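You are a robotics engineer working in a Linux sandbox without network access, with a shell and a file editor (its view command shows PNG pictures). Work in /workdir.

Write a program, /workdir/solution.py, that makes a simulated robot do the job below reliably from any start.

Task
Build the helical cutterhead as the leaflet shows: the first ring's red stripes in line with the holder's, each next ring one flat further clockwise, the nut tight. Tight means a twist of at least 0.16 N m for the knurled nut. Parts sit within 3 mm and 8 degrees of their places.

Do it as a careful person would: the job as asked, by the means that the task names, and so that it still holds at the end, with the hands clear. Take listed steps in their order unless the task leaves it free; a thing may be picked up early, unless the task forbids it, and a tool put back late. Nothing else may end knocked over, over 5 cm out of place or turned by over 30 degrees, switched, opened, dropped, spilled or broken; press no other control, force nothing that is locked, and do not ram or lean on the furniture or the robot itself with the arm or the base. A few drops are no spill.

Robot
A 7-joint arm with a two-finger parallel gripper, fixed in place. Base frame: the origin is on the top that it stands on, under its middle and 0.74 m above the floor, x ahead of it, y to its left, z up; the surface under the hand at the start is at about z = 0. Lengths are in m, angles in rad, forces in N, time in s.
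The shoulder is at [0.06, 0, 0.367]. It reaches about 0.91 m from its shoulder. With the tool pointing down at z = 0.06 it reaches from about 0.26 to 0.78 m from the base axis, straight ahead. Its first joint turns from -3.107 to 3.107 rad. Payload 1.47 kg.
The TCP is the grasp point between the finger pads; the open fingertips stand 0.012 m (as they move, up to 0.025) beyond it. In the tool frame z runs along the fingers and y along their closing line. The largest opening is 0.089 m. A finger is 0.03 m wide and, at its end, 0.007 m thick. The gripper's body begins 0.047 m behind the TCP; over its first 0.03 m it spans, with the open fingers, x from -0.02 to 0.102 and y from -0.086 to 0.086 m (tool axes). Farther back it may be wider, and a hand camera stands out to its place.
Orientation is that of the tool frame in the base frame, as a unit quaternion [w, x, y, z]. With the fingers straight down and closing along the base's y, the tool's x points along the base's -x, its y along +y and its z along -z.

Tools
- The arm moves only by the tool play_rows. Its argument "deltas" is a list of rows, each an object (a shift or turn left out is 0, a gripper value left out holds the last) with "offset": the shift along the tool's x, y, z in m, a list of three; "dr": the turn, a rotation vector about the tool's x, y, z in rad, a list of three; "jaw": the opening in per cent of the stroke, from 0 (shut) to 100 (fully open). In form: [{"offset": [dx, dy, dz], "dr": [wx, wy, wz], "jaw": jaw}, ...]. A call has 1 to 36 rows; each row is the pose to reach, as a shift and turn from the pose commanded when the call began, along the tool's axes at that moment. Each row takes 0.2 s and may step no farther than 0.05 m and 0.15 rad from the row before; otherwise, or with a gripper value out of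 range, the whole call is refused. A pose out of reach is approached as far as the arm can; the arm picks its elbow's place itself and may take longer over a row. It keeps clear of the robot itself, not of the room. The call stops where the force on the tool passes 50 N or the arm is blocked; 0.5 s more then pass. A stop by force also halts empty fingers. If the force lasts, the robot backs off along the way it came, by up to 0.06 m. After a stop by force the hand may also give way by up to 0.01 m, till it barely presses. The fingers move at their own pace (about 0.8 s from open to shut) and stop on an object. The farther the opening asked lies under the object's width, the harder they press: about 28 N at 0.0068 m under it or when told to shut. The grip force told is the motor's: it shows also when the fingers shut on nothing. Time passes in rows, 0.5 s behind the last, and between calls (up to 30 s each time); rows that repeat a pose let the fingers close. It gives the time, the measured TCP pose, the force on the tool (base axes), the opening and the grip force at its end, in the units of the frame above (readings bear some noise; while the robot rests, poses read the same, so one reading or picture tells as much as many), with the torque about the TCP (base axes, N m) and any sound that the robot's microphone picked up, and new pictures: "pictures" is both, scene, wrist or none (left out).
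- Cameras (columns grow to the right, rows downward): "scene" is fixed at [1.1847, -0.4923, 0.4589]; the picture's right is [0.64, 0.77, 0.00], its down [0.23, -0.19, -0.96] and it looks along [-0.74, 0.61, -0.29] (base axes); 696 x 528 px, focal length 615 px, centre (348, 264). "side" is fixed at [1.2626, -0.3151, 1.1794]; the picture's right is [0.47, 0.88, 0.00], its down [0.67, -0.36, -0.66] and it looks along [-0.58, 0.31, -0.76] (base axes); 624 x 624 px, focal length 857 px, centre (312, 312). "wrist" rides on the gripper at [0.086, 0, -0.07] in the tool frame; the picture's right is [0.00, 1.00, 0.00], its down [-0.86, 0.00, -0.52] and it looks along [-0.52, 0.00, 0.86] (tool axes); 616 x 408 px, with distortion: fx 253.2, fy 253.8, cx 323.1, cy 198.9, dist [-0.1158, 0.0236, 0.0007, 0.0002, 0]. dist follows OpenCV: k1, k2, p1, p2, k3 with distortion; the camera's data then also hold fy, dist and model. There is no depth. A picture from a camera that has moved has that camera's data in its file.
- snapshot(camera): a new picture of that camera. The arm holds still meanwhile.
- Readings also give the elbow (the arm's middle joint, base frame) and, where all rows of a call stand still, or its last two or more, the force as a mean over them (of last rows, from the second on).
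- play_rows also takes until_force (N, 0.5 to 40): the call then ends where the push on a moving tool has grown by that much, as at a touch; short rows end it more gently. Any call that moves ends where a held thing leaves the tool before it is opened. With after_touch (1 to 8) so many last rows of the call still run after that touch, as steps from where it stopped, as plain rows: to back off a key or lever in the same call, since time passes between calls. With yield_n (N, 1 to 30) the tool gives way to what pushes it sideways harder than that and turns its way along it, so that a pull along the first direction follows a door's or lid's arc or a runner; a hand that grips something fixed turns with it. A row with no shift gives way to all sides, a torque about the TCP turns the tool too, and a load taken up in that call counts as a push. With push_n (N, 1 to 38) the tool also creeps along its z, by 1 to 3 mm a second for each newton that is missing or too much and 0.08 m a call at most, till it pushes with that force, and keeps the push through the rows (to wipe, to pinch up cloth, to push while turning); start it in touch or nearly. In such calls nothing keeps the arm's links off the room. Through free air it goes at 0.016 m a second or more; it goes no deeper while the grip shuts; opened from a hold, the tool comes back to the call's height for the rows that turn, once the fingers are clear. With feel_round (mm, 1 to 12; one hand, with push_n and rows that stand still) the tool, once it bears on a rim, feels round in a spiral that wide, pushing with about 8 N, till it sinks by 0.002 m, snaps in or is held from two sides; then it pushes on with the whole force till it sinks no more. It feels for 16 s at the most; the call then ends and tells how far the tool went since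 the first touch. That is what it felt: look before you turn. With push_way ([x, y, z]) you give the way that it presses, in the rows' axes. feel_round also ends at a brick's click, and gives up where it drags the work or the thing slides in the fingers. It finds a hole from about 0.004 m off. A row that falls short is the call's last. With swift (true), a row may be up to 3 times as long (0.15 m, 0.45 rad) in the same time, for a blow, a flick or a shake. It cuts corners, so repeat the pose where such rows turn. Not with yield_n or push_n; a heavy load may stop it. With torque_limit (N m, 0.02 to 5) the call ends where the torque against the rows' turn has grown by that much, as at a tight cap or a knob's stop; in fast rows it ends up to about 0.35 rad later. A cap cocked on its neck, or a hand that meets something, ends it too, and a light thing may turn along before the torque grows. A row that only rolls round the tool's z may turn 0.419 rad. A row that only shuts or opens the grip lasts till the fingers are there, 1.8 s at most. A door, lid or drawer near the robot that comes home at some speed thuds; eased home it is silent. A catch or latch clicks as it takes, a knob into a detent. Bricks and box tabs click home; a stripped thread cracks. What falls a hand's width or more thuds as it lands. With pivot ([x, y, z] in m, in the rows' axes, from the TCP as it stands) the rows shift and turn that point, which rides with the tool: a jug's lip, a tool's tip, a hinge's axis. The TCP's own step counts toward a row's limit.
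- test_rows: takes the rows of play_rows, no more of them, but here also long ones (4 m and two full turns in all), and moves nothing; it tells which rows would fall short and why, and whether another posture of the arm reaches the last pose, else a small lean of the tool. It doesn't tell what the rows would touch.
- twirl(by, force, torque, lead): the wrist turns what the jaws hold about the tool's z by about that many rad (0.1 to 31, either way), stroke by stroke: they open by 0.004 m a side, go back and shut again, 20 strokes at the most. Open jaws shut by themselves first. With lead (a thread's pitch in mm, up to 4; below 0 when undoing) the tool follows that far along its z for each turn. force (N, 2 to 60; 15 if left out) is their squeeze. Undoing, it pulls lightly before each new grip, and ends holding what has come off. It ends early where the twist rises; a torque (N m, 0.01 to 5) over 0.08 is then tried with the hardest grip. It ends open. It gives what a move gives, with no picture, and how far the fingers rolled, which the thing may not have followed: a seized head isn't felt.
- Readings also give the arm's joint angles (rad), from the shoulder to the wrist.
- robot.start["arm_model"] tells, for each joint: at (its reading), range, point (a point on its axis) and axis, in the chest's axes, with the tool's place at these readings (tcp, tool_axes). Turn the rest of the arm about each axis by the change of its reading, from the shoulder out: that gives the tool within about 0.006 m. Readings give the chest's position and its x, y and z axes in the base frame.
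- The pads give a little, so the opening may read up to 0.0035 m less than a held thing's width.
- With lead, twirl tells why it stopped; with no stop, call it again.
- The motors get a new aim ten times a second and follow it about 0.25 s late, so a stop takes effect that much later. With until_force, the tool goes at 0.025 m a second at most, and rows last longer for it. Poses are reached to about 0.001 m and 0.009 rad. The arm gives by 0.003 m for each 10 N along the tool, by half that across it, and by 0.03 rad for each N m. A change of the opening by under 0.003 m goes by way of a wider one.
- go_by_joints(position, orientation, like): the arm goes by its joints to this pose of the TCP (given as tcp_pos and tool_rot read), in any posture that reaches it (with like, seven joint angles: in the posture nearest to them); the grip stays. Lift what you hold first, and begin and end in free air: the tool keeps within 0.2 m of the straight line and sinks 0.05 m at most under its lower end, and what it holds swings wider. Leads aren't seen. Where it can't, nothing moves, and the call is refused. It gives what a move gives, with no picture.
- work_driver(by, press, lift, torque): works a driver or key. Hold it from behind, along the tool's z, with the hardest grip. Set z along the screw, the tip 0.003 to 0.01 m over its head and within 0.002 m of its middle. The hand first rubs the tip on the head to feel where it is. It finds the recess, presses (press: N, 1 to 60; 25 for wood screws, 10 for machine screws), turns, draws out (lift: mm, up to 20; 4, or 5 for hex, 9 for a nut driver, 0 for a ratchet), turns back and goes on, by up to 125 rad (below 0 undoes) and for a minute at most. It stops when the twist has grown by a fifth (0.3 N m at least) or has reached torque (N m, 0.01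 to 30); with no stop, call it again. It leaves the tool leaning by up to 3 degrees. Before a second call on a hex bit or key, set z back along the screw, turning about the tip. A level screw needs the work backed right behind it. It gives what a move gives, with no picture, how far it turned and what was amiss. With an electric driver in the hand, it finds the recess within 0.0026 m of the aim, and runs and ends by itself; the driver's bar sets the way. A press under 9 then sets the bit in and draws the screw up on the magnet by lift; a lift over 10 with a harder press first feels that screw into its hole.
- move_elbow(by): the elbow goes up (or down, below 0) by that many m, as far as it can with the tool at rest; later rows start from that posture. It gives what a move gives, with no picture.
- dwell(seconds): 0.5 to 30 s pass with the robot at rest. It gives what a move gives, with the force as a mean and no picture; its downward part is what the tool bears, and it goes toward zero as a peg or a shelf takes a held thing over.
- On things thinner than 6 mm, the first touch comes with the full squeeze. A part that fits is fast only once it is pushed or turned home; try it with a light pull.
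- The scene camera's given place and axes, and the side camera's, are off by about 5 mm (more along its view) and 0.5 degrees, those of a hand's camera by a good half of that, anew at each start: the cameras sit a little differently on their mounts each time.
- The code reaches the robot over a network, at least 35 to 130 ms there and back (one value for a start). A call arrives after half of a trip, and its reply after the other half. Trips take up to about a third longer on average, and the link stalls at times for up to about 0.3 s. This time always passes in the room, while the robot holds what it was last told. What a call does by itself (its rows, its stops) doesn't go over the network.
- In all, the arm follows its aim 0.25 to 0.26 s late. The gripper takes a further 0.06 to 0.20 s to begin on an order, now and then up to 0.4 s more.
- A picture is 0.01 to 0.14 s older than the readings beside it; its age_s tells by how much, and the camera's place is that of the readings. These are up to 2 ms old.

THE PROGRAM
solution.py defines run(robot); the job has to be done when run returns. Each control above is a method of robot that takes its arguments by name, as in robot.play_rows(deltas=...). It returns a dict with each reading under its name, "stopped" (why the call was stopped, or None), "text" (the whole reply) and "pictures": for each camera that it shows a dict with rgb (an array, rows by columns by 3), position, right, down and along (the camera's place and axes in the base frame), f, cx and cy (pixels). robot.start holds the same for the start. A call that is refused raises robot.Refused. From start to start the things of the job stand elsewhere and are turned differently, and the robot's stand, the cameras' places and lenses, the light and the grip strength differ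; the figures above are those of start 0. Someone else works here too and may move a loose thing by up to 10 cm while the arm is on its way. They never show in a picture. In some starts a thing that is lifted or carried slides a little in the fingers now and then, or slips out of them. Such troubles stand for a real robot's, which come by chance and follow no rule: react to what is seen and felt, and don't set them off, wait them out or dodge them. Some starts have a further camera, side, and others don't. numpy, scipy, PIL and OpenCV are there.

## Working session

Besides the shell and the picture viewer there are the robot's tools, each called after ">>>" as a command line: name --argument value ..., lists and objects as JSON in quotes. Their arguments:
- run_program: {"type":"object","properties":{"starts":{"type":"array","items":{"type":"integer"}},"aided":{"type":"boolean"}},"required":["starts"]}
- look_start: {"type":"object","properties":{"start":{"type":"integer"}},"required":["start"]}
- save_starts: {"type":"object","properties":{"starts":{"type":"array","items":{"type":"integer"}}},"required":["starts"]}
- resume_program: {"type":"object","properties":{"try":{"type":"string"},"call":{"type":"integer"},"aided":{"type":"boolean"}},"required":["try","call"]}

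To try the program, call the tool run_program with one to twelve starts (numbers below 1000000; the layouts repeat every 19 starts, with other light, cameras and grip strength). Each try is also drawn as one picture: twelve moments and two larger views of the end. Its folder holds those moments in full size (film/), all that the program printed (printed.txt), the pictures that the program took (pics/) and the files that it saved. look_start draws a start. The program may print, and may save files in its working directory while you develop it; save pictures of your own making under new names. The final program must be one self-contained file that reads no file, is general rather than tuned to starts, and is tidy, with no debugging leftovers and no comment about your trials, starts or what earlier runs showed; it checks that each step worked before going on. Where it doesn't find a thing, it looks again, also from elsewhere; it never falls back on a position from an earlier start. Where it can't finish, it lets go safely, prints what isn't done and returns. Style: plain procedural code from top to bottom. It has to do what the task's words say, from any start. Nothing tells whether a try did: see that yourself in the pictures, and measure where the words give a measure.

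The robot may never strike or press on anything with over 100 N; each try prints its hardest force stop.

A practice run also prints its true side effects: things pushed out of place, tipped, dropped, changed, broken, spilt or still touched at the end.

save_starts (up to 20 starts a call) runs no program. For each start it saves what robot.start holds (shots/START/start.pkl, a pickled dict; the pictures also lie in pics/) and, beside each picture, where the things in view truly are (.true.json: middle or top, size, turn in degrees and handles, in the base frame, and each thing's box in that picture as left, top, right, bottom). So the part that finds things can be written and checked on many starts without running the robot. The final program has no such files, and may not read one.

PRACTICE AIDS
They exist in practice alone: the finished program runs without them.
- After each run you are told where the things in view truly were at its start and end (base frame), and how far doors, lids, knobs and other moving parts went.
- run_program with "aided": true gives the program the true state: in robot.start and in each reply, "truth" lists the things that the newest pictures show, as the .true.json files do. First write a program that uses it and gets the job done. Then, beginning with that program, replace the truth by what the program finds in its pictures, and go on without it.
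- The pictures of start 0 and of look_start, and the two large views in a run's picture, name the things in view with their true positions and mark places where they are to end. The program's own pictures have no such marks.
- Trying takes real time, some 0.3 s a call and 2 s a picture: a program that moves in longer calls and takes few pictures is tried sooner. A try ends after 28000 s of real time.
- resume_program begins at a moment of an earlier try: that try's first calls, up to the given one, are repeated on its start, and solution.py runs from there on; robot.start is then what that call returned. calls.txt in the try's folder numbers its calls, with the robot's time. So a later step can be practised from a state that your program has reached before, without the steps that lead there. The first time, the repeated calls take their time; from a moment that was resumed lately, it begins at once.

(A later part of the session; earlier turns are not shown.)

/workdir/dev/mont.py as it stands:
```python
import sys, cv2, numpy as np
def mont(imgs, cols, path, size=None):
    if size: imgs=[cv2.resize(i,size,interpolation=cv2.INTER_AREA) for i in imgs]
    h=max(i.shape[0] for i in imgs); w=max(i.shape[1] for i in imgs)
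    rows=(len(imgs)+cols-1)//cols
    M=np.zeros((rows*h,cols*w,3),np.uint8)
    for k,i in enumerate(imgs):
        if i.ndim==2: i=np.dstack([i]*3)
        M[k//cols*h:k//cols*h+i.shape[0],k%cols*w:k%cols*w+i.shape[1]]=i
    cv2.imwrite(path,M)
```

```bash
cd /workdir && cat src/g_start.py src/h_pick.py src/i_build.py
```

```text
# ---------------------------------------------------------------- getting one's bearings

def begin(robot):
    job.robot, job.stack, job.leaflet, job.things, job.held = robot, STEPS[0].seat, None, [], None
    job.map = level_grid(SHOULDER, 0.012, 0.95, 0.01)
    job.bare, job.mapped = np.zeros((2, *job.map.shape[:2]), bool)
    note(robot.start)
    job.drawn_eye_axes = job.tool.T @ camera_axes(robot.start["pictures"]["wrist"])
    job.eye, job.eye_axes = EYE, job.drawn_eye_axes
    job.trouble, job.misses = job.tcp, 0
    adopt()


def find_holder():
    found = spot_holder(picture_of(job.robot.start))
    first = bearing_of(job.holder if found else job.tcp)
    jump(np.array([*(SHOULDER + 0.35 * unit(first))[:2], 0.4, first, 0.3]))
    if found and spot_holder(look()):
        return
    for distance, swing in itertools.product((0.42, 0.65), (0, 0.7, -0.7, 1.4, -1.4)):
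        travel(raised(lookout(SHOULDER + distance * unit(first + swing)), 0.08))
        if spot_holder(look()):
            return
    raise Setback("the holder wasn't found")


def mark_pixel(picture, centre, red):
    """The middle of a screw or a stripe near this point, if it is seen whole."""
    grid = level_grid(centre, centre[2], 0.014 if red else 0.009, 0.00025)
    colours, seen = sample(picture, grid)
    values = colours[..., 0] - colours[..., 1] if red else -colours.mean(axis=-1)
    ground, peak = np.percentile(values, (50, 96))
    labels = ndimage.label(ndimage.binary_fill_holes(values > (ground + peak) / 2))[0]
    blob = labels == labels[len(grid) // 2, len(grid) // 2]
    area = blob.sum() * 0.25 ** 2
    whole = seen[blob].all() and blob[1:-1, 1:-1].sum() == blob.sum()
    if whole and peak - ground > 25 and (130 < area < 190 if red else 50 < area < 95):
        return project(picture, grid[blob].mean(axis=0))
    return None


def calibrate(pictures):
    """Fits the camera's mount and the holder's pose to the plate's marks; tells how many marks agree."""
    marks, sights = np.vstack([SCREWS, STRIPES]), []
    for picture in pictures:
        _, place, yaw = match_plate(picture, job.holder, 0.02, 0.001, job.holder_yaw + np.arange(-4, 5) * 0.02)
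        for index, mark in enumerate(marks):
            pixel = mark_pixel(picture, place + spin(yaw) @ mark, index >= len(SCREWS))
            if pixel is not None:
                sights.append((picture, mark, pixel))

    def misses(values):
        job.eye, job.eye_axes = EYE + values[:3], job.drawn_eye_axes @ turned(values[3:6])
        job.holder, job.holder_yaw = values[6:9], values[9]
        expected = [0.2 * values[:3] / 0.004, 0.2 * values[3:6] / 0.007, 0.2 * values[8:9] / 0.002]
        return np.concatenate(expected + [project(picture, on_holder(mark)) - pixel for picture, mark, pixel in sights])

    guess = np.array([0, 0, 0, 0, 0, 0, *job.holder, job.holder_yaw])
    left = misses(least_squares(misses, guess, loss="soft_l1", f_scale=0.3, x_scale=0.001).x)
    job.dev("calibrated %d %.2f" % (len(sights), left[7:].std()))
    return (np.abs(left[7:].reshape(-1, 2)).max(axis=1) < 1).sum()


def look_round_holder(views):
    """Pictures from those of the views (heading, lean, forward, aside, height) that the hand can take."""
    poses = []
    for turn, lean, forward, aside, height in views:
        heading = bearing_of(job.holder) + turn
        poses.append(hand_pose(job.holder + spin(heading) @ [forward, aside, height], heading, lean))
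    return pictures_from(pose for pose in poses if within_reach(pose, 0.01)
                         and (pose[2] - job.holder[2] > SHAFT_TOP + 0.1 or clearance([pose], hull(STROKE), []) > 0.012))


def measure_bench():
    """Finds the holder and the leaflet, and calibrates the camera on the holder: from high up, then from close by."""
    find_holder()
    high = look_round_holder([(0, 0.3, -0.03, 0.18, TRAVEL), (0, 0.3, -0.03, -0.18, TRAVEL), (0, 0.5, 0, 0, 0.4),
                              (1.6, 0.2, 0, 0, TRAVEL), (-1.6, 0.2, 0, 0, TRAVEL)])
    calibrate(high)
    if not spot_leaflet(high):
        sides = [look_at(on_holder(np.array([0, y, 0]))) for y in (-0.18, 0.18)]
        if not spot_leaflet(high + sides):
            raise Setback("the leaflet wasn't found")
    low = look_round_holder([(-1.9, 0, 0, 0, 0.18), (-1.9, -0.6, 0.06, 0, 0.2), (0, 0, 0, 0, 0.18),
                             (1.9, -0.6, 0.06, 0, 0.2), (1.9, 0, 0, 0, 0.18)])
    if calibrate(high + low) < 12:
        raise Setback("the holder couldn't be measured")
    for picture in high:
        survey(picture)


# ---------------------------------------------------------------- picking up

HOVER = 0.045                   # over a grip, for the last look
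LEANS = np.arange(-4, 6) * 0.15


def opening_for(kind):
    return 2 * SIZES[kind].radius + 0.011


def grip_pose(thing, heading, lean):
    """A leaning hand holds the part nearer to the pads' lower corner."""
    size = SIZES[thing.kind]
    along = -0.012 * np.clip(lean / 0.6, -1, 1)
    contact = middle_of(thing) + up(size.lift - size.height / 2 + (0.015 - abs(along)) * abs(math.sin(lean)))
    offset = hand_axes([0, 0, 0, heading, lean]) @ [along, 0, fingertip(2 * size.radius)]
    return hand_pose(contact - offset, heading, lean)


def feasible(thing, poses):
    """Those of the poses at a part that are in reach and leave room all the way down, the best first."""
    others = [other for other in job.things if other is not thing]
    shape, rated = hull(opening_for(thing.kind)), []
    for pose in poses:
        if within_reach(pose) and within_reach(raised(pose, HOVER)):
            gap = clearance([pose], shape, others)
            if gap > 0.002:
                gap = min(gap, clearance(line(raised(pose, HOVER), gate(pose), 0.07), shape, []))
            if gap > 0.002:
                rated.append((3 * abs(pose[4]) + 0.1 * abs(pose[3] - bearing_of(pose)) - min(gap, 0.012) / 0.012, pose))
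    return [pose for _, pose in sorted(rated, key=lambda item: item[0])]


def plan_grips(thing, headings, leans):
    return feasible(thing, [grip_pose(thing, heading, lean) for heading in headings for lean in leans])


def square_grips(thing):
    """Grips from straight above with which the part can go on the shaft; a ring is taken by its cutters' flats."""
    yaw = yaw_of(thing.axes)
    headings = yaw + np.arange(0, 2 * math.pi, math.pi / 2 if thing.kind == RING else math.pi / 18)
    if thing.kind == PULLEY:
        headings = headings[np.abs(wrap(headings - yaw + job.holder_yaw - bearing_of(job.holder))) < 2.4]
    return plan_grips(thing, headings, [0.0])


def leaning_grips(thing):
    return plan_grips(thing, bearing_of(thing.place) + np.arange(-12, 13) * math.pi / 18, LEANS)


def come_over(grips, opening):
    """Brings the hand over the first of the grips that the arm can really go down to."""
    for _ in range(8):
        if not grips:
            break
        pose = grips[0]
        travel(gate(pose), opening)
        if rows_in_reach(line(job.pose, raised(pose, HOVER)) + [pose]):
            move(raised(pose, HOVER))
            return pose
        grips = [other for other in grips if other[4] != pose[4] or abs(other[3] - pose[3]) > 0.8]
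    return None


def in_hand(picture, thing):
    return SimpleNamespace(kind=thing.kind, place=(thing.place - picture.tcp) @ picture.tool,
                           axes=picture.tool.T @ thing.axes)


def held_at(tcp, tool):
    return SimpleNamespace(kind=job.held.kind, place=tcp + tool @ job.held.place, axes=tool @ job.held.axes)


def pick(thing, grips):
    """Takes hold of a part with one of the grips; false if the arm reaches none of them."""
    size, job.trouble = SIZES[thing.kind], thing.place
    pose = come_over(grips, opening_for(thing.kind))
    if pose is None:
        return False
    seen = locate(look(), thing.kind, thing.place)
    job.dev("pre", seen)
    job.things = [other for other in job.things if other is not thing]
    if seen is None or apart(seen.place, thing.place) > 0.006:
        raise Setback(f"the {thing.kind} isn't where it was seen")
    turn = wrap(yaw_of(seen.axes) - yaw_of(thing.axes), math.pi / 2) if thing.kind == RING else 0.0
    pose = grip_pose(seen, pose[3] + turn, pose[4])
    move(raised(pose, 0.035))
    if not lower(pose[2], 8) and job.pose[2] > pose[2] + 0.002:
        raise Setback(f"a finger met something beside the {thing.kind}")
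    width = set_fingers(0.0)
    picture = look()
    seen = fit(picture, seen, [0.004, 0.004, 0, 0, 0, 0.15 if thing.kind in PERIODS else 0])
    job.dev("grip", seen)
    if not -0.005 < width - 2 * size.radius < 0.004:
        raise Setback(f"the fingers didn't close on the {thing.kind}")
    job.held, job.misses = in_hand(picture, seen), 0
    move(raised(job.pose, HOVER))
    return True


def close_on(part, height):
    """Goes down to this height, or to a touch, and grips a part whose pose is known."""
    lower(height, 8)
    set_fingers(0.0)
    job.held = in_hand(job, part)
    if not holding():
        raise Setback(f"the fingers didn't close on the {part.kind}")


def free_spots(near, lean):
    """Places with bare bench all round that the hand reaches well, with this lean and from above; the nearest first."""
    radius = apart(job.map, SHOULDER)
    room = np.minimum(ndimage.distance_transform_edt(job.bare) * 0.01, 0.08)
    good = (room > 0.045) & (radius > 0.28 + 0.2 * max(lean, 0)) & (radius < 0.62) & (apart(job.map, job.holder) > 0.14)
    spots = job.map[good] * [1, 1, 0] + up(job.holder[2])
    return spots[np.argsort(apart(spots, near) - 15 * room[good])]


def setting_pose(spot, heading, lean):
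    """The hand's pose at which the held part, or a fingertip, touches the bench at this spot."""
    axes = hand_axes([0, 0, 0, heading, lean])
    part = held_at(np.zeros(3), axes)
    middle = middle_of(part)
    tips = (corners(*finger_boxes(2 * SIZES[part.kind].radius)[0]) @ axes[2]).min()
    return hand_pose(spot - [*middle[:2], min(middle[2] - half_height(part.kind, tilt_of(part.axes)), tips)], heading, lean)


def put_down(lean):
    """Sets the held part down on a free spot, with this lean of the hand."""
    spots = free_spots(job.tcp, lean)
    while len(spots):
        spot, spots = spots[0], spots[apart(spots, spots[0]) > 0.05]
        if any(apart(other.place, spot) < 0.085 for other in job.things):
            continue
        headings = bearing_of(spot) + np.arange(-6, 7) * 0.3
        pose = come_over(feasible(job.held, [setting_pose(spot, heading, lean) for heading in headings]), None)
        if pose is None:
            continue
        lower(pose[2] - 0.004, 4)
        if job.pose[2] < pose[2] + 0.008:
            let_go()
            move(raised(pose, HOVER))
            return spot
        move(raised(pose, HOVER))
    raise Setback(f"there is no free place for the {job.held.kind}")


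def holding():
    return job.held is not None and job.reply["grip_width"] > 2 * SIZES[job.held.kind].radius - 0.006


def let_go():
    set_fingers(opening_for(job.held.kind))
    job.held = None



# ---------------------------------------------------------------- setting up a part that has fallen badly

def find_stray(kind, places):
    """Looks round the places in turn until it is sure of a part of this kind; else gives the best match."""
    strays = []
    while places and not any(stray.score > 0.7 for stray in strays):
        place, places = places[0], [other for other in places if apart(other, places[0]) > 0.04]
        if can_look_at(place):
            strays += filter(None, [spot_stray(look_round(place), kind, place)])
            job.dev("looked %s %s" % (place * 1000, [round(stray.score, 2) for stray in strays]))
    return max(strays, key=lambda stray: stray.score, default=None)


def righting(stray, grip):
    """The lean that brings a part, held with this grip, nearest to upright, and the tilt that is then left."""
    top = stray.axes[:, 2]
    tilt = math.pi if top[2] < -0.9 else math.atan2(top @ unit(grip[3]), top[2])
    lean = np.clip(grip[4] + tilt, -0.6, 0.97)
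    return lean, abs(grip[4] + tilt - lean)


def righting_grips(stray):
    """Grips across a part whose closing line is level; first those after which it can fall upright."""
    headings = yaw_of(stray.axes) + np.arange(0, 2 * math.pi, math.pi / 12 if abs(stray.axes[2, 2]) > 0.98 else math.pi)
    for height in (0.003, 0.006, 0.009):
        grips = feasible(stray, [raised(grip_pose(stray, heading, lean), height) for heading in headings for lean in LEANS])
        if grips:
            return sorted(grips, key=lambda grip: max(round(righting(stray, grip)[1], 1), 0.6))
    return []


def rescue(kind):
    """Looks for a part that stands on edge, leans, or lies upside down or on something, and stands it on a free spot.

    A part that lies upside down goes on edge first.
    """
    stray, top = find_stray(kind, suspects()[:12]), up(1)
    for _ in range(6):
        if stray is None:
            return
        job.dev("stray", stray)
        stray = posed(kind, middle_of(stray), stray.axes[:, 2] * np.sign(stray.axes[:, 2] @ top), stray.score)
        job.things = [thing for thing in job.things if apart(thing.place, middle_of(stray)) > 0.02]
        grip = come_over(righting_grips(stray), opening_for(kind))
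        if grip is None:
            raise Setback(f"the fallen {kind} can't be reached")
        close_on(stray, grip[2])
        move(raised(job.pose, HOVER))
        travel(lookout(job.tcp))
        held, job.trouble = job.held, put_down(righting(stray, grip)[0])
        top = job.tool @ held.axes[:, 2]
        look_at(job.trouble)
        if any(thing.kind == kind and thing.score > 0.8 and apart(thing.place, job.trouble) < 0.06 for thing in job.things):
            return
        stray = find_stray(kind, suspects()[:3])
        if stray is not None and abs(stray.axes[2, 2]) > 0.9:
            top = up(-1)


# ---------------------------------------------------------------- fetching

def search(kind):
    """Looks over the bench, outwards from the holder, until a part of this kind is known; false if none is."""
    places = [on_holder(np.array([x, y, 0.0])) for y in (0.0, -0.24, 0.2) for x in (0.0, 0.26, -0.26, 0.52, -0.52)]
    for place in sorted(filter(can_look_at, places), key=lambda place: apart(place, job.holder)):
        if not known(kind):
            look_at(place)
    return bool(known(kind))


def known(kind):
    return [thing for thing in job.things if thing.kind == kind]


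def choose(kind):
    """The part of this kind to take next: one that has room for the fingers, and near the shaft before that grows thick."""
    things = sorted(known(kind), key=lambda thing: apart(thing.place, job.holder))
    if not things:
        raise Setback(f"no {kind} was found")
    return next((thing for thing in things if square_grips(thing)), things[0])


def fetch(kind):
    """Ends with a part of this kind held from straight above; one that can't be taken so is first moved."""
    job.misses += 1
    if job.misses % 3 == 0 or not search(kind):
        rescue(kind)
    place = choose(kind).place
    for _ in range(4):
        look_at(place)
        thing = min(known(kind), key=lambda thing: apart(thing.place, place), default=None)
        if thing is None or apart(thing.place, place) > 0.12:
            raise Setback(f"the {kind} isn't where it was seen")
        job.dev("hover", thing)
        if pick(thing, square_grips(thing)):
            return
        if not pick(thing, leaning_grips(thing)):
            raise Setback(f"the {kind} can't be reached")
        place = put_down(job.pose[4])
    raise Setback(f"the {kind} can't be taken from above")


# ---------------------------------------------------------------- building

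def over_shaft(step, height):
    """The hand's pose that holds the part on the shaft's axis, turned as the step asks, its foot at this height."""
    heading = bearing_of(job.holder)
    if step.turn is not None:
        ahead = yaw_of(hand_axes(np.zeros(5)) @ job.held.axes)
        heading += wrap(job.holder_yaw + step.turn - ahead - heading, PERIODS[step.kind])
    offset = hand_axes([0, 0, 0, heading, 0]) @ job.held.place
    return hand_pose(job.holder + up(height) - offset, heading)


def foot_height():
    return held_at(job.tcp, job.tool).place[2] - job.holder[2]


def check_hold():
    """Measures anew how the part sits in the fingers; it may have slid towards their tips."""
    picture = look()
    if not holding():
        raise Setback(f"the {job.held.kind} has slipped out of the fingers")
    turn = 0.1 if job.held.kind in PERIODS else 0
    seen = fit(picture, held_at(picture.tcp, picture.tool), [0, 0.001, 0.009, 0, 0, turn], picture.tool)
    job.dev("held", seen)
    job.held = in_hand(picture, seen)


def push_down(deepest):
    """Lowers the held part; at each touch it presses lightly and gives way to the side force of the chamfer."""
    play([job.pose] * 2)
    weight, stalls = np.array(job.reply["mean force"]), 0
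    while stalls < 3 and not lower(deepest, 6):
        before = job.tcp[2]
        follow(line(job.pose, raised(job.pose, max(deepest - job.pose[2], -0.004)), 0.001))
        play([job.pose] * 2)
        push = job.reply["mean force"] - weight
        job.dev("press %.4f push %s" % (job.tcp[2] - deepest, push))
        if job.pose[2] < deepest + 0.0005 and np.hypot(*push[:2]) < 2.5:
            return
        move(np.array([*(job.pose[:2] + np.clip(0.0003 * push[:2], -0.001, 0.001)), job.tcp[2], *job.pose[3:]]))
        stalls += job.tcp[2] > before - 0.002


def slide_on(step):
    """Carries the held part over the shaft and lowers it: to its seat or the thread, or as far as the palm allows."""
    travel(over_shaft(step, SHAFT_TOP + 0.02))
    check_hold()
    move(over_shaft(step, SHAFT_TOP + 0.016))
    goal = THREAD_START if step.kind == NUT else step.seat
    push_down(max(over_shaft(step, goal - 0.002)[2], job.holder[2] + PALM_CLEAR))
    job.dev("down %.4f" % (foot_height() - goal))
    if foot_height() > max(goal + 0.003, SHAFT_TOP - 0.012):
        raise Setback(f"the {step.kind} doesn't go on the shaft")


def tighten():
    """Runs the nut down until the twist rises, and tries it once more. The fingertips keep off the pulley."""
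    tight = 0
    for _ in range(10):
        reply = note(job.robot.twirl(by=12, force=15, torque=NUT_TWIST, lead=1.5))
        adopt()
        job.dev("twirl %s %s" % (reply["fingers rolled"], reply["stopped"]))
        tight = tight + 1 if "twist" in (reply["stopped"] or "") else 0
        if tight == 2:
            return
        height = STEPS[-1].seat + 0.006 + fingertip(2 * SIZES[NUT].radius)
        move(np.array([*(job.holder + up(height)), *job.pose[3:]]))
    raise Setback("the nut doesn't get tight")


def on_shaft(step):
    """Looks from over the shaft for the step's part: on its seat, higher up, or None."""
    size, axes = SIZES[step.kind], spin(job.holder_yaw + (step.turn or 0.0))
    heading = bearing_of(job.holder) + wrap(yaw_of(axes) - bearing_of(job.holder), math.pi)
    rise(OVERLOOK)
    move(hand_pose(job.holder + up(OVERLOOK), heading if step.kind in (RING, PULLEY) else job.pose[3]))
    picture = look()
    ahead, aside, _ = (outline(step.kind)[:, :2] @ axes[:, :2].T @ picture.tool).T
    shown = (np.hypot(ahead, aside) > size.bore + 0.002) & ((ahead > 0) | (np.abs(aside) > 0.013))
    guesses = [SimpleNamespace(kind=step.kind, place=job.holder + up(height), axes=axes)
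               for height in np.arange(step.seat, SHAFT_TOP, 0.005)]
    spans = [0, 0, 0.004, 0, 0, 0 if step.turn is None else 0.2]
    part = max((fit(picture, guess, spans, shown=shown) for guess in guesses), key=lambda part: part.score)
    job.dev("seat", part)
    kind, yaw = recognise(picture, part.place + up(size.height))
    striped = kind == RING and abs(wrap(yaw - yaw_of(part.axes), math.pi)) < 0.25
    return part if part.score > 0.6 and (striped or step.kind != RING) else None


def seated(step, part):
    return (part is not None and abs(part.place[2] - job.holder[2] - step.seat) < 0.003
            and (step.turn is None or abs(wrap(yaw_of(part.axes) - job.holder_yaw - step.turn)) < math.radians(7)))


def take_on_shaft(part):
    """Takes hold of a part that has stayed on the shaft."""
    size = SIZES[part.kind]
    pose = grip_pose(part, job.pose[3], 0.0)
    pose[2] = max(pose[2] + 0.002, job.holder[2] + PALM_CLEAR)
    if pose[2] - fingertip(2 * size.radius) > part.place[2] + size.height - 0.004:
        raise Setback(f"the {part.kind} hangs too low on the shaft to be gripped")
    set_fingers(opening_for(part.kind))
    close_on(part, pose[2])


def at_shaft():
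    return apart(job.tcp, job.holder) < 0.02


def free_hand():
    """Gets the hand empty and off the work. A part that is on the shaft stays there; another is set down."""
    if holding() and not (at_shaft() and foot_height() < THREAD_START + 0.001):
        put_down(job.pose[4])
        return
    job.held = None
    set_fingers(max(job.reply["grip_width"] + 0.008, opening_for(RING) if at_shaft() else 0.04))
    rise(OVERLOOK if at_shaft() else 0.08)


def recover(step):
    """Frees the hand after a setback and looks where it was; gives the step's part if that is on the shaft."""
    if job.held is not None:
        job.trouble = job.tcp
    free_hand()
    part = on_shaft(step) if at_shaft() else None
    if part is None:
        look_at(job.tcp)
    return part


def mount(step):
    """Fits the step's part; after a setback it goes on from what it then sees."""
    for attempt in range(12):
        try:
            part = recover(step) if attempt else None
            if part is None:
                fetch(step.kind)
                slide_on(step)
            elif step.kind == NUT:
                take_on_shaft(part)
            elif seated(step, part):
                return
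            else:
                take_on_shaft(part)
                rise(OVERLOOK)
                slide_on(step)
            if step.kind == NUT:
                tighten()
            let_go()
            if seated(step, on_shaft(step)):
                return
            raise Setback(f"the {step.kind} isn't seen on its seat")
        except Setback as setback:
            print(f"Setback: {setback}.")
            job.dev("setback")
    raise Setback(f"the {step.kind} couldn't be fitted")


def run(robot):
    begin(robot)
    done = 0
    try:
        measure_bench()
        job.dev("bench")
        for step in STEPS:
            mount(step)
            job.stack, done = step.seat + SIZES[step.kind].height, done + 1
        print("The cutterhead is built.")
    except (Setback, robot.Refused) as setback:
        print(f"Stopped: {setback}. Not done: {', '.join(step.kind for step in STEPS[done:])}.")
    try:
        free_hand()
        move(gate(job.pose))
    except (Setback, robot.Refused) as setback:
        print(f"The hand isn't clear of the work: {setback}.")
```

```bash
cd /workdir && cat build.sh dev/hook.py dev/sab.py dev/ed.py dev/logs.py dev/show.py dev/t22.py dev/t11.py; ls runs runs/020* | head -80
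```

```text
cat src/*.py dev/hook.py > solution.py


# ================================================================ development only
import pickle, time, traceback, copy
np.set_printoptions(precision=1, suppress=True, linewidth=200)
_LOG = []; _OUT = []; _TRACK = []
def _p(*a): _OUT.append(' '.join(str(x) for x in a))
_print = print
def print(*a): _p(*a); _print(*[str(x)[:110] for x in a])
class _Robot:
    def __init__(self, robot):
        self.r = robot; self.start = robot.start; self.Refused = robot.Refused; self.n = 0; self.last = None
    def __getattr__(self, name):
        def call(**kw):
            self.n += 1
            r = getattr(self.r, name)(**kw)
            if name != 'test_rows':
                if r.get('stopped') and "row's line" not in r['stopped']: _p('   [%d %.0fs] %s: %s' % (self.n, r.get('time_s', 0), name, r['stopped'][:200]))
                for l in r['text'].split('\n'):
                    if any(w in l for w in ('heard', 'out of reach', 'felt')): _p('   [%d] text: %s' % (self.n, l[:200]), r.get('joint angles'))
            elif 'fall short' in r['text']: _p('   [%d] test: %s' % (self.n, r['text'][:300]))
            if r.get('pictures'):
                d = {k: v for k, v in r.items() if k != 'text'}; d['pictures'] = {'wrist': dict(r['pictures']['wrist'])}
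                d['pictures']['wrist']['rgb'] = cv2.imencode('.png', d['pictures']['wrist']['rgb'])[1]
                d['n'] = self.n; d['stack'] = job.stack; d['held'] = copy.deepcopy(job.held); d['tags'] = []
                _LOG.append(d); self.last = d
            return r
        return call
def _state(): return copy.deepcopy({k: v for k, v in vars(job).items() if k not in ('robot', 'dev', 'reply', 'map')})
def _dev(tag, thing=None):
    rb = job.robot; head = '[%d %.0fs] %s' % (rb.n, job.reply['time_s'], tag)
    if tag == 'track':
        e = job.tcp - thing[:3]; tw = Rotation.from_matrix(job.tool.T @ hand_axes(thing)).magnitude()
        if not job.reply['stopped']:
            _TRACK.append((rb.n, *e, tw, *thing, *job.reply['joint angles']))
            if np.linalg.norm(e) > 0.005 or tw > 0.04: _p(head, e * 1000, '%.3f' % tw, job.reply['joint angles'])
    elif tag == 'bench':
        _p(head, 'holder', job.holder * 1000, '%.1f' % math.degrees(job.holder_yaw), 'eye', (job.eye - EYE) * 1000, 'leaflet', (job.leaflet - job.holder) @ spin(job.holder_yaw) * 1000, len(job.things))
    elif thing is None:
        _p(head, 'F', np.array(job.reply['force']), 'w %.4f' % job.reply['grip_width'])
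    else:
        rb.last['tags'].append((tag, copy.deepcopy(thing))); text = ''
        T = [t for t in rb.last.get('truth', []) if t['name'] == thing.kind]
        if T:
            text = ''
            mid = thing.place + thing.axes[:, 2] * (0.014 if thing.kind == HOUSING else SIZES[thing.kind].height) / 2
            t = min(T, key=lambda t: np.linalg.norm(t['centre'] - mid))
            text = 'err %s tilt %s' % ((mid - t['centre']) * 1000, t['tilt'])
            if thing.kind in (RING, PULLEY): text += ' yaw %.1f' % wrap(math.degrees(yaw_of(thing.axes)) - t['yaw'], 180 if thing.kind == RING else 360)
        _p(head, thing.kind, thing.place * 1000, 'yaw %.0f' % math.degrees(yaw_of(thing.axes)), 'score %.2f' % thing.score, 'tl %.0f' % math.degrees(tilt_of(thing.axes)), 'rel %.2f lean %.2f' % (job.pose[3] - bearing_of(job.pose), job.pose[4]), text)
job.dev = _dev
_run = run
def run(robot):
    t0 = time.time(); c0 = time.process_time()
    try: _run(_Robot(robot))
    except Exception: _p(traceback.format_exc()); _print(traceback.format_exc()[-900:])
    print('real %.0f s, cpu %.0f s, robot %.0f s, calls %d' % (time.time() - t0, time.process_time() - c0, job.reply['time_s'], job.robot.n))
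    state = {k: v for k, v in vars(job).items() if k not in ('robot', 'dev', 'reply')}; state['track'] = np.array(_TRACK)
    pickle.dump((state, _LOG), open('log.pkl', 'wb')); open('dev.txt', 'w').write('\n'.join(_OUT) + '\n')


# ---- deliberate mishaps
def _grab(thing, heading, lean):
    pose = come_over(plan_grips(thing, heading, [lean]), opening_for(thing.kind))
    if pose is None: raise Setback('no grip')
    job.things = [t for t in job.things if apart(t.place, thing.place) > 0.025]
    close_on(thing, pose[2]); move(raised(job.pose, HOVER)); travel(lookout(job.tcp))
def _setdown(lean):
    held = job.held; job.trouble = put_down(lean)
    return SimpleNamespace(kind=held.kind, place=job.tcp - up(HOVER) + job.tool @ held.place, axes=job.tool @ held.axes)
_slide_on = slide_on; _done = {}
def slide_on(step):
    k = STEPS.index(step); kind = step.kind
    if k not in (1, 7, 8, 9, 10, 11) or k in _done: return _slide_on(step)
    _done[k] = 1
    rng = np.random.default_rng(int(abs(job.holder[0]) * 1e6) + k)
    mode = rng.choice(['edge', 'flip', 'drop', 'drop'] if kind in PERIODS else ['edge', 'drop'])
    _p('SABOTAGE', kind, mode)
    if mode == 'drop':
        start = job.pose.copy(); goal = over_shaft(Step(kind, 0, None), TRAVEL)
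        p = start + (goal - start) * (1 - min(rng.uniform(0.045, 0.075) / apart(start, goal), 1)); p[2] = TRAVEL
        travel(p); set_fingers(opening_for(kind)); set_fingers(0.0)
    else:
        spot = put_down(0.0); look_at(spot)
        thing = min(job.things, key=lambda t: apart(t.place, spot))
        _grab(thing, bearing_of(spot) + np.arange(-8, 9) * 0.25, -0.6)
        part = _setdown(0.97)
        if mode == 'flip':
            s = find_stray(kind, [job.trouble])
            if s is not None and abs(s.axes[2, 2]) < 0.3:
                part.place = part.place + middle_of(s) - middle_of(part); n = part.axes[:, 2]
                _grab(part, [math.atan2(n[1], n[0]) + math.pi], 0.0); _setdown(0.9)
    raise Setback('sabotage')
def sub(f,a,b):
    f='/workdir/'+f; s=open(f).read(); assert s.count(a)==1,(f,a,s.count(a)); open(f,'w').write(s.replace(a,b))
def between(f,a,b,new):
    f='/workdir/'+f; s=open(f).read(); assert s.count(a)==1,(f,a,s.count(a)); i=s.index(a); j=s.index(b,i+1) if b else len(s); open(f,'w').write(s[:i]+new+s[j:])
exec(open('/workdir/dev/load.py').read())
import builtins
def load(run):
    state,L=pickle.load(open(sorted(glob.glob(f'/workdir/runs/{run}/log.pkl')+glob.glob(f'/workdir/runs/{run}*/log.pkl'),key=len)[0],'rb'))
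    vars(job).update(state)
    for d in L: d['pictures']['wrist']['rgb']=cv2.imdecode(d['pictures']['wrist']['rgb'],1)
    return L
import sys; sys.path.insert(0,'dev')
exec(open('dev/load.py').read())
import pickle
run=sys.argv[1]; ns=[int(a) for a in sys.argv[2:]]
state,log=pickle.load(open(f'runs/{run}/log.pkl','rb'))
ims=[]
for d in log:
    if d['n'] in ns:
        im=cv2.imdecode(d['pictures']['wrist']['rgb'],1)[...,::-1].copy()
        cv2.putText(im,str(d['n']),(5,25),0,0.8,(0,255,255),2); ims.append(im)
        print(d['n'], d['tcp_pos'], d['grip_width'], [(t['name'],t['centre'],t['yaw'],t['tilt']) for t in d.get('truth',[]) if np.linalg.norm(np.array(t['centre'][:2])-d['tcp_pos'][:2])<0.1])
while len(ims)%2: ims.append(ims[0]*0)
cv2.imwrite('view/show.png',np.vstack([np.hstack(ims[i:i+2]) for i in range(0,len(ims),2)]))
exec(open('/workdir/dev/t16.py').read().split("if __name__")[0])
rng=np.random.default_rng(0)
for run in sys.argv[1:]:
    for (n0,kind,place,t),ds in sets(run):
        if kind not in PERIODS and (t['tilt']<5 or t['tilt']>175) and t['centre'][2]<0.01: continue
        job.stack=ds[0]['stack']; job.things=[]; job.map=level_grid(SHOULDER, 0.012, 0.95, 0.01); job.bare,job.mapped=np.zeros((2,*job.map.shape[:2]),bool)
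        P=[picture_of(d) for d in ds]; t0=time.time(); survey(P[0])
        c=np.array(t['centre']); centre=c+[*rng.uniform(-.03,.03,2),0]; job.trouble=c
        s=spot_stray(P,kind,centre); t1=time.time()
        ok=s and np.linalg.norm(middle_of(s)-c)<0.005 and abs(math.degrees(math.acos(abs(s.axes[2,2])))-min(t['tilt'],180-t['tilt']))<10
        for p in P: hide(p,c-up(0.027)+cylinder(0.03,0.054) if 10<t['tilt']<170 else c-up(0.012)+cylinder(0.031,0.024))
        s2=spot_stray(P,kind,centre); G=[]
        if s:
            job.things=[x for x in job.things if apart(x.place,c)>0.02]; t2=time.time()
            s=posed(kind,middle_of(s),s.axes[:,2]*np.sign(s.axes[2,2]),s.score); G=righting_grips(s)
        print(run[4:].ljust(8),n0,kind[-7:].ljust(7),'z%2.0f t%3d'%(c[2]*1000,t['tilt']),len(P),'| %.2f'%s.score if s else None,'' if ok else 'WRONG','| absent',s2 and '%.2f hd %.2f'%(s2.score,apart(s2.place,job.holder)),'| hd %.2f'%apart(c,job.holder),'grips',len(G),G and 'rel %.2f lean %.2f -> %.2f left %.2f'%(G[0][3]-bearing_of(G[0]),G[0][4],*righting(s,G[0])),'%.1f %.1f'%(t1-t0,time.time()-t2),flush=True)
exec(open('/workdir/dev/logs.py').read())
ims=[]; N=0; miss=0; false=0; errs=[]; t0=time.time(); NP=0; sc=[]
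def crop(p,c,txt,col):
    im=bgr(sample(p,level_grid(c,0.012,0.06,0.0008))[0]); cv2.putText(im,txt,(2,12),0,.4,col); ims.append(im)
for run in sys.argv[1:]:
    L=load(run)
    for d in L:
        if d['held'] or d['tcp_pos'][2]<0.3 or 'truth' not in d: continue
        job.stack=d['stack']; p=picture_of(d); F=find_parts(p); NP+=1
        T=[x for x in d['truth'] if x['name'] in SIZES and x['centre'][2]<0.02]
        for t in F:
            e=min([apart(np.array(x['centre']),t.place) for x in T if x['name']==t.kind],default=1)
            if e>0.003: false+=1; print('false',run,d['n'],t.kind,'%.3f %.2f'%(e,t.score)); crop(p,t.place,'F%s %d %s'%(run[-2:],d['n'],t.kind[-5:]),(0,0,255))
            else: errs.append(e); sc.append(t.score)
        for x in T:
            c=np.array(x['centre']); g=level_grid(c,0.012,0.036,0.002); seen=bench_view(p,g)[1]
            if seen.mean()>0.97:
                N+=1
                if not any(t.kind==x['name'] and apart(t.place,c)<0.003 for t in F): miss+=1; print('miss',run,d['n'],x['name']); crop(p,c,'M%s %d'%(run[-2:],d['n']),(0,255,255))
print('pictures',NP,'visible',N,'missed',miss,'false',false,'err',np.percentile(errs,[50,99]),'score',np.percentile(sc,[0,1,10]),'%.2f s/pic'%((time.time()-t0)/NP))
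ims=ims[:32]
while len(ims)%8: ims.append(ims[0]*0)
if ims: cv2.imwrite('view/show.png',np.vstack([np.hstack(ims[i:i+8]) for i in range(0,len(ims),8)]))
runs:
002_start4
003_start0
004_start0
005_start0
006_start0
007_start0
008_start0
009_start1
009_start2
009_start3
009_start8
010_start1
010_start2
010_start3
010_start8
011_start8
012_start8
013_start17
013_start2
013_start3
013_start9
014_start10
014_start11
014_start4
014_start5
014_start6
014_start7
015_start12
015_start13
015_start14
015_start15
016_start0
016_start1
016_start12
016_start13
016_start14
016_start15
016_start16
016_start18
016_start8
017_start1
017_start14
017_start6
018_start1
018_start11
018_start17
018_start7
018_start9
019_start1
019_start11
019_start17
019_start7
019_start9
020_start1
020_start11
020_start17
020_start18
020_start7
020_start9

runs/020_start1:
calls.txt
dev.txt
film
film.png
log.pkl
pics
printed.txt
solution.py

runs/020_start11:
calls.txt
dev.txt
film
film.png
log.pkl
pics
printed.txt
solution.py
```

```bash
cd /workdir && cat dev/t16.py dev/t21.py dev/load.py; grep -n "SABOTAGE\|looked\|stray\|Setback\|Stopped" runs/020_start*/dev.txt | grep -A12 "drive pulley" | cut -c1-220 | head -120
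```

```text
exec(open('/workdir/dev/logs.py').read())
def sets(run):
    L=load(run); S={}
    for d in L:
        if 'set' in d: S.setdefault(d['set'][0],[]).append(d)
    return [(v[0]['set'],v) for v in S.values() if v[0]['set'][3]]
if __name__=='__main__':
  rng=np.random.default_rng(0)
  for run in sys.argv[1:]:
    for (n0,kind,place,t),ds in sets(run):
        P=[picture_of(d) for d in ds]; t0=time.time()
        c=np.array(t['centre']); centre=c+[*rng.uniform(-.03,.03,2),0]
        cands=[]
        for M,N in resting_poses(kind,centre):
            s=rim_score(P,kind,M,N,0.0025)
            for _ in range(2):
                i=s.argmax(); cands.append((s[i],M[i],N[i])); s[apart(M,M[i])<0.02]=0
        cands.sort(key=lambda a:-a[0]); t1=time.time()
        R=sorted([(*refine(P,kind,m,n),k,s) for k,(s,m,n) in enumerate(cands[:12])],key=lambda a:-a[0])
        ok=lambda r: np.linalg.norm(r[1]-c)<0.004 and abs(math.degrees(math.acos(abs(r[2][2])))-min(t['tilt'],180-t['tilt']))<10
        g=[r for r in R if ok(r)]; b=[r for r in R if not ok(r)]
        f=lambda r:'%.2f (#%d %.2f) d%s t%2.0f'%(r[0],r[3],r[4],((r[1]-c)*1000).round().astype(int),math.degrees(math.acos(abs(r[2][2]))))
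        print(run[4:],n0,kind[:12].ljust(12),'z%2.0f t%3d'%(c[2]*1000,t['tilt']),len(P),'|',f(g[0]) if g else 'MISS','|',f(b[0]) if b else '', '' if g and ok(R[0]) else '<<<<','%.1f %.1f'%(t1-t0,time.time()-t1),flush=True)
exec(open('/workdir/dev/logs.py').read())
np.set_printoptions(precision=2)
R={}
for f in sorted(glob.glob('/workdir/runs/01[346]*/dev.txt')):
    for l in open(f):
        w=l.split()
        if len(w)>3 and w[2] in ('hover','pre','grip','held','seat') and 'score' in w and 'tilt 90' not in l:
            R.setdefault((w[2],w[4]),[]).append(float(w[w.index('score')+1]))
for k,v in sorted(R.items()): print(k,len(v),np.percentile(v,[0,5,50]))
import sys,glob,pickle,time; sys.path.insert(0,'/workdir/dev')
for _f in sorted(glob.glob('/workdir/src/*.py')): exec(compile(open(_f).read(),_f,'exec'))
from mont import mont; from truth import things
np.set_printoptions(precision=4,suppress=True,linewidth=200)
def setup(start):
    q=start['tool_rot']; R=Rotation.from_quat([*q[1:],q[0]]).as_matrix()
    job.drawn_eye_axes=R.T@camera_axes(start['pictures']['wrist']); job.eye=EYE; job.eye_axes=job.drawn_eye_axes
def start_of(s):
    d=pickle.load(open(f'/workdir/shots/{s}/start.pkl','rb')); setup(d); return d
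def bgr(c): return np.clip(c,0,255).astype(np.uint8)[:,:,::-1].copy()
runs/020_start1/dev.txt:198:Stopped: the end collar couldn't be fitted. Not done: end collar, ball bearing, bearing housing, drive pulley, knurled nut.
runs/020_start11/dev.txt:17:Setback: the cutter ring isn't where it was seen.
runs/020_start11/dev.txt:22:SABOTAGE cutter ring drop
runs/020_start11/dev.txt:24:Setback: sabotage.
runs/020_start11/dev.txt:76:[233 420s] looked [223.6  83.1   0. ] [] F [-1.2 -0.2 -0.6] w 0.0886
runs/020_start11/dev.txt:77:[247 446s] looked [485.1 110.2   0. ] [] F [ 0.2  0.  -0.2] w 0.0886
runs/020_start11/dev.txt:81:[262 474s] looked [485.1 170.2   0. ] [] F [-0.4  0.  -0.6] w 0.0886
runs/020_start11/dev.txt:82:[276 504s] looked [575.1 110.2   0. ] [] F [0.1 0.  0.4] w 0.0886
runs/020_start11/dev.txt:89:[292 538s] looked [575.1 170.2   0. ] [np.float64(0.73)] F [ 0.1  0.3 -0.3] w 0.0886
runs/020_start11/dev.txt:90:[292 538s] stray cutter ring [583.9 223.7   0.1] yaw -175 score 0.73 tl 2 rel 0.00 lean 0.26 err [-0.4 -0.3 -0.4] tilt 180 yaw -8.8
runs/020_start11/dev.txt:97:[317 584s] looked [390. 230.   0.] [np.float64(0.73)] F [ 0.3 -0.3 -0.3] w 0.0888
runs/020_start11/dev.txt:98:[317 584s] stray cutter ring [389.3 229.8  -0.8] yaw 16 score 0.73 tl 6 rel 0.00 lean 0.26 err [-1.   0.  -1.4] tilt 180 yaw 33.0
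runs/020_start11/dev.txt:102:[347 640s] looked [540. -60.   0.] [np.float64(0.72)] F [-1.  -0.2 -1.1] w 0.0884
--
runs/020_start11/dev.txt:206:SABOTAGE drive pulley flip
runs/020_start11/dev.txt:207:[781 1416s] looked [570.    0.    0.2] [np.float64(0.57)] F [-1.1 -0.2 -0.3] w 0.0889
runs/020_start11/dev.txt:208:Setback: sabotage.
runs/020_start11/dev.txt:222:[847 1556s] looked [ 510. -110.    0.] [np.float64(0.8)] F [ 0.   0.3 -0.7] w 0.0887
runs/020_start11/dev.txt:223:[847 1556s] stray drive pulley [ 503.9 -107.7   -4.3] yaw 73 score 0.80 tl 1 rel 0.00 lean 0.26 err [ 0.  -0.5 -4.3] tilt 180 yaw -178.5
runs/020_start11/dev.txt:227:[871 1597s] looked [400. -90.   0.] [np.float64(0.77)] F [-0.1  0.2  1.1] w 0.0889
runs/020_start11/dev.txt:228:[871 1597s] stray drive pulley [398.  -90.   -4.8] yaw -2 score 0.77 tl 2 rel 0.00 lean 0.26 err [-0.5 -0.  -4.8] tilt 180 yaw 103.8
runs/020_start11/dev.txt:232:[901 1652s] looked [ 520. -120.    0.] [np.float64(0.57)] F [-0.8  0.2 -0.9] w 0.0887
runs/020_start11/dev.txt:236:[916 1682s] looked [485.1 110.2   0. ] [np.float64(0.57)] F [-0.1 -0.2 -0.3] w 0.0887
runs/020_start11/dev.txt:237:[916 1682s] stray drive pulley [ 503.4 -117.9   24.9] yaw 165 score 0.57 tl 91 rel 0.00 lean 0.26 err [ 0.  -0.  -0.3] tilt 90 yaw -89.8
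runs/020_start11/dev.txt:253:SABOTAGE knurled nut drop
runs/020_start11/dev.txt:255:Setback: sabotage.
runs/020_start11/dev.txt:266:[1021 1878s] looked [592.4 120.2   0. ] [np.float64(0.86)] F [-0.6  0.3  0.5] w 0.0887
runs/020_start11/dev.txt:267:[1021 1878s] stray knurled nut [593.  120.3  15.2] yaw -135 score 0.86 tl 2 rel 0.00 lean 0.26 err [-0.1  0.2 -1.3] tilt 0
runs/020_start17/dev.txt:14:SABOTAGE cutter ring edge
runs/020_start17/dev.txt:15:Setback: sabotage.
runs/020_start17/dev.txt:26:Setback: the cutter ring isn't where it was seen.
runs/020_start17/dev.txt:69:[249 447s] looked [195.6 330.4   0. ] [] F [ 0.4  0.  -0.8] w 0.0885
runs/020_start17/dev.txt:76:[265 475s] looked [485.  170.1   0. ] [] F [0.7 1.  0. ] w 0.0885
runs/020_start17/dev.txt:80:[280 501s] looked [485.  110.1   0. ] [] F [-0.6 -0.2 -0.4] w 0.0885
runs/020_start17/dev.txt:81:[294 529s] looked [575.  170.1   0. ] [] F [ 0.1  0.5 -0.4] w 0.0885
runs/020_start17/dev.txt:82:[308 556s] looked [575.  110.1   0. ] [] F [0.4 0.1 0.5] w 0.0885
--
runs/020_start17/dev.txt:208:SABOTAGE drive pulley drop
runs/020_start17/dev.txt:211:Setback: sabotage.
runs/020_start17/dev.txt:225:[877 1612s] looked [578.9  97.3   0. ] [] F [-0.4 -0.4 -0.7] w 0.0887
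runs/020_start17/dev.txt:229:[892 1641s] looked [575.  170.1   0. ] [] F [-0.5 -0.2  0.7] w 0.0887
runs/020_start17/dev.txt:236:[908 1669s] looked [485.  110.1   0. ] [] F [ 0.   0.  -0.3] w 0.0887
runs/020_start17/dev.txt:237:[922 1697s] looked [485.  170.1   0. ] [np.float64(0.53)] F [-0.1  0.7 -0.3] w 0.0887
runs/020_start17/dev.txt:238:[927 1710s] looked [791.7 536.7   0. ] [np.float64(0.53)] F [-0.1 -0.3 -0.3] w 0.0887
runs/020_start17/dev.txt:239:[932 1720s] looked [850.  531.2   0. ] [np.float64(0.53)] F [0.8 0.8 0.6] w 0.0887
runs/020_start17/dev.txt:240:[932 1720s] stray drive pulley [539.2  90.6  41. ] yaw 91 score 0.53 tl 90 rel 0.00 lean 0.75 err [-62.   70.6 769. ] tilt 180 yaw -27.0
runs/020_start17/dev.txt:241:Setback: the fallen drive pulley can't be reached.
runs/020_start17/dev.txt:258:[989 1845s] looked [578.9  97.3   0. ] [] F [-0.3  0.1  0.3] w 0.0887
runs/020_start17/dev.txt:262:[1004 1876s] looked [575.  170.1   0. ] [] F [-0.2  0.3 -0.7] w 0.0887
runs/020_start17/dev.txt:269:[1020 1903s] looked [485.  110.1   0. ] [] F [ 0.6  0.7 -0.3] w 0.0887
runs/020_start17/dev.txt:270:[1034 1929s] looked [485.  170.1   0. ] [np.float64(0.52)] F [-0.1 -0.4 -0.3] w 0.0887
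runs/020_start17/dev.txt:271:[1039 1940s] looked [791.7 536.7   0. ] [np.float64(0.52)] F [-0.3  0.2  0.4] w 0.0887
runs/020_start17/dev.txt:272:[1044 1950s] looked [850.  531.2   0. ] [np.float64(0.52)] F [-0.4  0.1 -0.2] w 0.0887
runs/020_start17/dev.txt:273:[1044 1950s] stray drive pulley [539.2  90.6  40. ] yaw 91 score 0.52 tl 90 rel 0.00 lean 0.75 err [-62.   70.6 768. ] tilt 180 yaw -26.9
runs/020_start17/dev.txt:274:Setback: the fallen drive pulley can't be reached.
runs/020_start17/dev.txt:276:[1062 1979s] looked [578.9  97.3   0. ] [] F [ 0.2  0.7 -1.5] w 0.0887
runs/020_start17/dev.txt:277:[1076 2006s] looked [575.  170.1   0. ] [] F [-0.3 -0.8  0.9] w 0.0887
runs/020_start17/dev.txt:284:[1092 2034s] looked [485.  110.1   0. ] [] F [-0.4 -0.4  0. ] w 0.0887
runs/020_start17/dev.txt:285:[1106 2059s] looked [485.  170.1   0. ] [np.float64(0.52)] F [ 0.5 -1.2 -0.2] w 0.0887
runs/020_start17/dev.txt:286:[1111 2071s] looked [791.7 536.7   0. ] [np.float64(0.52)] F [-1.   0.3  0.5] w 0.0887
runs/020_start17/dev.txt:287:[1116 2082s] looked [850.  531.2   0. ] [np.float64(0.52)] F [ 0.1  1.1 -0.7] w 0.0887
runs/020_start17/dev.txt:288:[1116 2082s] stray drive pulley [542.7  91.1  36. ] yaw 89 score 0.52 tl 90 rel 0.00 lean 0.75 err [-58.   71.1 764. ] tilt 180 yaw -29.1
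runs/020_start17/dev.txt:289:Setback: the fallen drive pulley can't be reached.
runs/020_start17/dev.txt:306:[1173 2204s] looked [578.9  97.3   0. ] [] F [-0.3  0.   0.8] w 0.0887
runs/020_start17/dev.txt:310:[1188 2235s] looked [575.  170.1   0. ] [] F [ 0.3  0.4 -0.2] w 0.0887
runs/020_start17/dev.txt:311:[1202 2260s] looked [485.  110.1   0. ] [] F [ 0.2  0.8 -0.3] w 0.0887
runs/020_start17/dev.txt:312:[1216 2286s] looked [485.  170.1   0. ] [np.float64(0.51)] F [ 0.3  0.9 -0.6] w 0.0887
runs/020_start17/dev.txt:313:[1221 2298s] looked [791.7 536.7   0. ] [np.float64(0.51)] F [0.  0.1 0.7] w 0.0887
runs/020_start17/dev.txt:314:[1226 2307s] looked [849.4 532.8   0. ] [np.float64(0.51)] F [-0.7  0.   0.2] w 0.0887
runs/020_start17/dev.txt:315:[1226 2307s] stray drive pulley [542.   91.1  36.5] yaw 90 score 0.51 tl 90 rel 0.00 lean 0.75 err [-59.   71.1 764.5] tilt 180 yaw -28.0
runs/020_start17/dev.txt:316:Setback: the fallen drive pulley can't be reached.
runs/020_start17/dev.txt:333:[1283 2426s] looked [578.9  97.3   0. ] [] F [0.2 0.2 0. ] w 0.0887
runs/020_start17/dev.txt:334:[1297 2452s] looked [575.  170.1   0. ] [] F [ 0.2 -0.4 -0.2] w 0.0887
runs/020_start17/dev.txt:342:[1314 2481s] looked [485.  110.1   0. ] [] F [-0.1  0.   0. ] w 0.0887
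runs/020_start17/dev.txt:346:[1329 2508s] looked [485.  170.1   0. ] [np.float64(0.51)] F [-0.8  0.1  0.4] w 0.0887
runs/020_start17/dev.txt:347:[1334 2521s] looked [791.7 536.7   0. ] [np.float64(0.51)] F [0.  0.  0.5] w 0.0887
runs/020_start17/dev.txt:348:[1339 2532s] looked [849.4 532.8   0. ] [np.float64(0.51)] F [-0.1  0.7 -0.5] w 0.0887
runs/020_start17/dev.txt:349:[1339 2532s] stray drive pulley [542.   91.1  37. ] yaw 90 score 0.51 tl 90 rel 0.00 lean 0.75 err [-59.   71.1 765. ] tilt 180 yaw -28.0
runs/020_start17/dev.txt:350:Setback: the fallen drive pulley can't be reached.
runs/020_start17/dev.txt:352:[1357 2562s] looked [578.9  97.3   0. ] [] F [0.2 0.  0.3] w 0.0887
runs/020_start17/dev.txt:359:[1373 2596s] looked [575.  170.1   0. ] [] F [-1.   0.2  0.4] w 0.0887
runs/020_start17/dev.txt:366:[1389 2624s] looked [485.  110.1   0. ] [] F [-0.3  0.7 -0.7] w 0.0887
runs/020_start17/dev.txt:370:[1404 2651s] looked [485.  170.1   0. ] [np.float64(0.5)] F [-0.4 -0.4  0.1] w 0.0887
runs/020_start17/dev.txt:374:[1410 2664s] looked [791.7 536.7   0. ] [np.float64(0.5)] F [-1.3  0.3  0.1] w 0.0887
runs/020_start17/dev.txt:375:[1415 2677s] looked [849.4 532.8   0. ] [np.float64(0.5)] F [-0.5  0.4  0.3] w 0.0887
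runs/020_start17/dev.txt:376:[1415 2677s] stray drive pulley [538.9  91.6  40.8] yaw -88 score 0.50 tl 91 rel 0.00 lean 0.75 err [-62.5  71.6 768.5] tilt 180 yaw 154.3
runs/020_start17/dev.txt:377:Setback: the fallen drive pulley can't be reached.
runs/020_start17/dev.txt:397:[1473 2795s] looked [578.9  97.3   0. ] [] F [-0.3  0.2  0.4] w 0.0887
runs/020_start17/dev.txt:398:[1487 2821s] looked [575.  170.1   0. ] [] F [ 0.8  0.5 -0.1] w 0.0887
runs/020_start17/dev.txt:404:[1502 2847s] looked [485.  110.1   0. ] [] F [ 0.2 -0.1  0.3] w 0.0887
runs/020_start17/dev.txt:408:[1517 2872s] looked [485.  170.1   0. ] [np.float64(0.52)] F [0.3 0.7 0.2] w 0.0887
runs/020_start17/dev.txt:409:[1522 2884s] looked [791.7 536.7   0. ] [np.float64(0.52)] F [0.3 0.5 0.5] w 0.0887
runs/020_start17/dev.txt:410:[1527 2893s] looked [849.4 532.8   0. ] [np.float64(0.52)] F [0.7 0.4 0.8] w 0.0887
runs/020_start17/dev.txt:411:[1527 2893s] stray drive pulley [541.2  91.1  37.8] yaw -91 score 0.52 tl 91 rel 0.00 lean 0.75 err [-59.5  71.1 765.5] tilt 180 yaw 150.8
runs/020_start17/dev.txt:412:Setback: the fallen drive pulley can't be reached.
runs/020_start17/dev.txt:432:[1585 3010s] looked [578.9  97.3   0. ] [] F [0.6 0.  0.1] w 0.0887
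runs/020_start17/dev.txt:433:[1599 3038s] looked [575.  170.1   0. ] [] F [0.7 0.6 0.3] w 0.0887
runs/020_start17/dev.txt:440:[1615 3065s] looked [485.  110.1   0. ] [] F [-0.5 -0.1 -0.1] w 0.0887
runs/020_start17/dev.txt:441:[1629 3092s] looked [485.  170.1   0. ] [np.float64(0.51)] F [-0.4  0.3  0.2] w 0.0887
runs/020_start17/dev.txt:442:[1634 3103s] looked [791.7 536.7   0. ] [np.float64(0.51)] F [ 0.1 -0.3 -0.3] w 0.0887
runs/020_start17/dev.txt:443:[1639 3112s] looked [849.4 532.8   0. ] [np.float64(0.51)] F [-0.4  0.2  0.8] w 0.0887
runs/020_start17/dev.txt:444:[1639 3112s] stray drive pulley [542.5  91.1  36.8] yaw -90 score 0.51 tl 91 rel 0.00 lean 0.75 err [-58.5  71.1 764.5] tilt 180 yaw 152.0
runs/020_start17/dev.txt:445:Setback: the fallen drive pulley can't be reached.
runs/020_start17/dev.txt:447:[1657 3142s] looked [578.9  97.3   0. ] [] F [ 0.2 -0.1 -0.3] w 0.0887
runs/020_start17/dev.txt:448:[1671 3171s] looked [575.  170.1   0. ] [] F [ 0.  -0.1 -0.5] w 0.0887
runs/020_start17/dev.txt:455:[1687 3199s] looked [485.  110.1   0. ] [] F [0.3 1.2 0.2] w 0.0887
runs/020_start17/dev.txt:456:[1701 3224s] looked [485.  170.1   0. ] [np.float64(0.52)] F [ 0.1 -0.6 -0.6] w 0.0887
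runs/020_start17/dev.txt:457:[1706 3235s] looked [791.7 536.7   0. ] [np.float64(0.52)] F [-0.7  0.7 -0.3] w 0.0887
runs/020_start17/dev.txt:458:[1711 3246s] looked [849.4 532.8   0. ] [np.float64(0.52)] F [-1.1  0.   0.3] w 0.0887
runs/020_start17/dev.txt:459:[1711 3246s] stray drive pulley [542.5  90.6  36.5] yaw 90 score 0.52 tl 90 rel 0.00 lean 0.75 err [-58.5  70.6 764.5] tilt 180 yaw -28.0
runs/020_start17/dev.txt:460:Setback: the fallen drive pulley can't be reached.
runs/020_start17/dev.txt:477:[1768 3364s] looked [578.9  97.3   0. ] [] F [-0.1  0.5 -0.3] w 0.0887
runs/020_start17/dev.txt:478:[1782 3394s] looked [575.  170.1   0. ] [] F [ 0.2 -0.6  0. ] w 0.0887
runs/020_start17/dev.txt:481:[1798 3423s] looked [485.  110.1   0. ] [] F [-0.2 -0.2 -0.2] w 0.0887
runs/020_start17/dev.txt:482:[1812 3449s] looked [485.  170.1   0. ] [np.float64(0.51)] F [-0.2 -0.2 -0.2] w 0.0887
runs/020_start17/dev.txt:483:[1817 3460s] looked [791.7 536.7   0. ] [np.float64(0.51)] F [0.5 0.4 0.2] w 0.0887
runs/020_start17/dev.txt:484:[1822 3469s] looked [849.4 532.8   0. ] [np.float64(0.51)] F [ 0.2  0.1 -0.3] w 0.0887
runs/020_start17/dev.txt:485:[1822 3469s] stray drive pulley [542.   91.1  36.8] yaw -90 score 0.51 tl 91 rel 0.00 lean 0.75 err [-59.   71.1 764.5] tilt 180 yaw 152.0
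runs/020_start17/dev.txt:486:Setback: the fallen drive pulley can't be reached.
runs/020_start17/dev.txt:497:[1877 3591s] looked [578.9  97.3   0. ] [] F [ 0.4 -0.3 -0.2] w 0.0887
```

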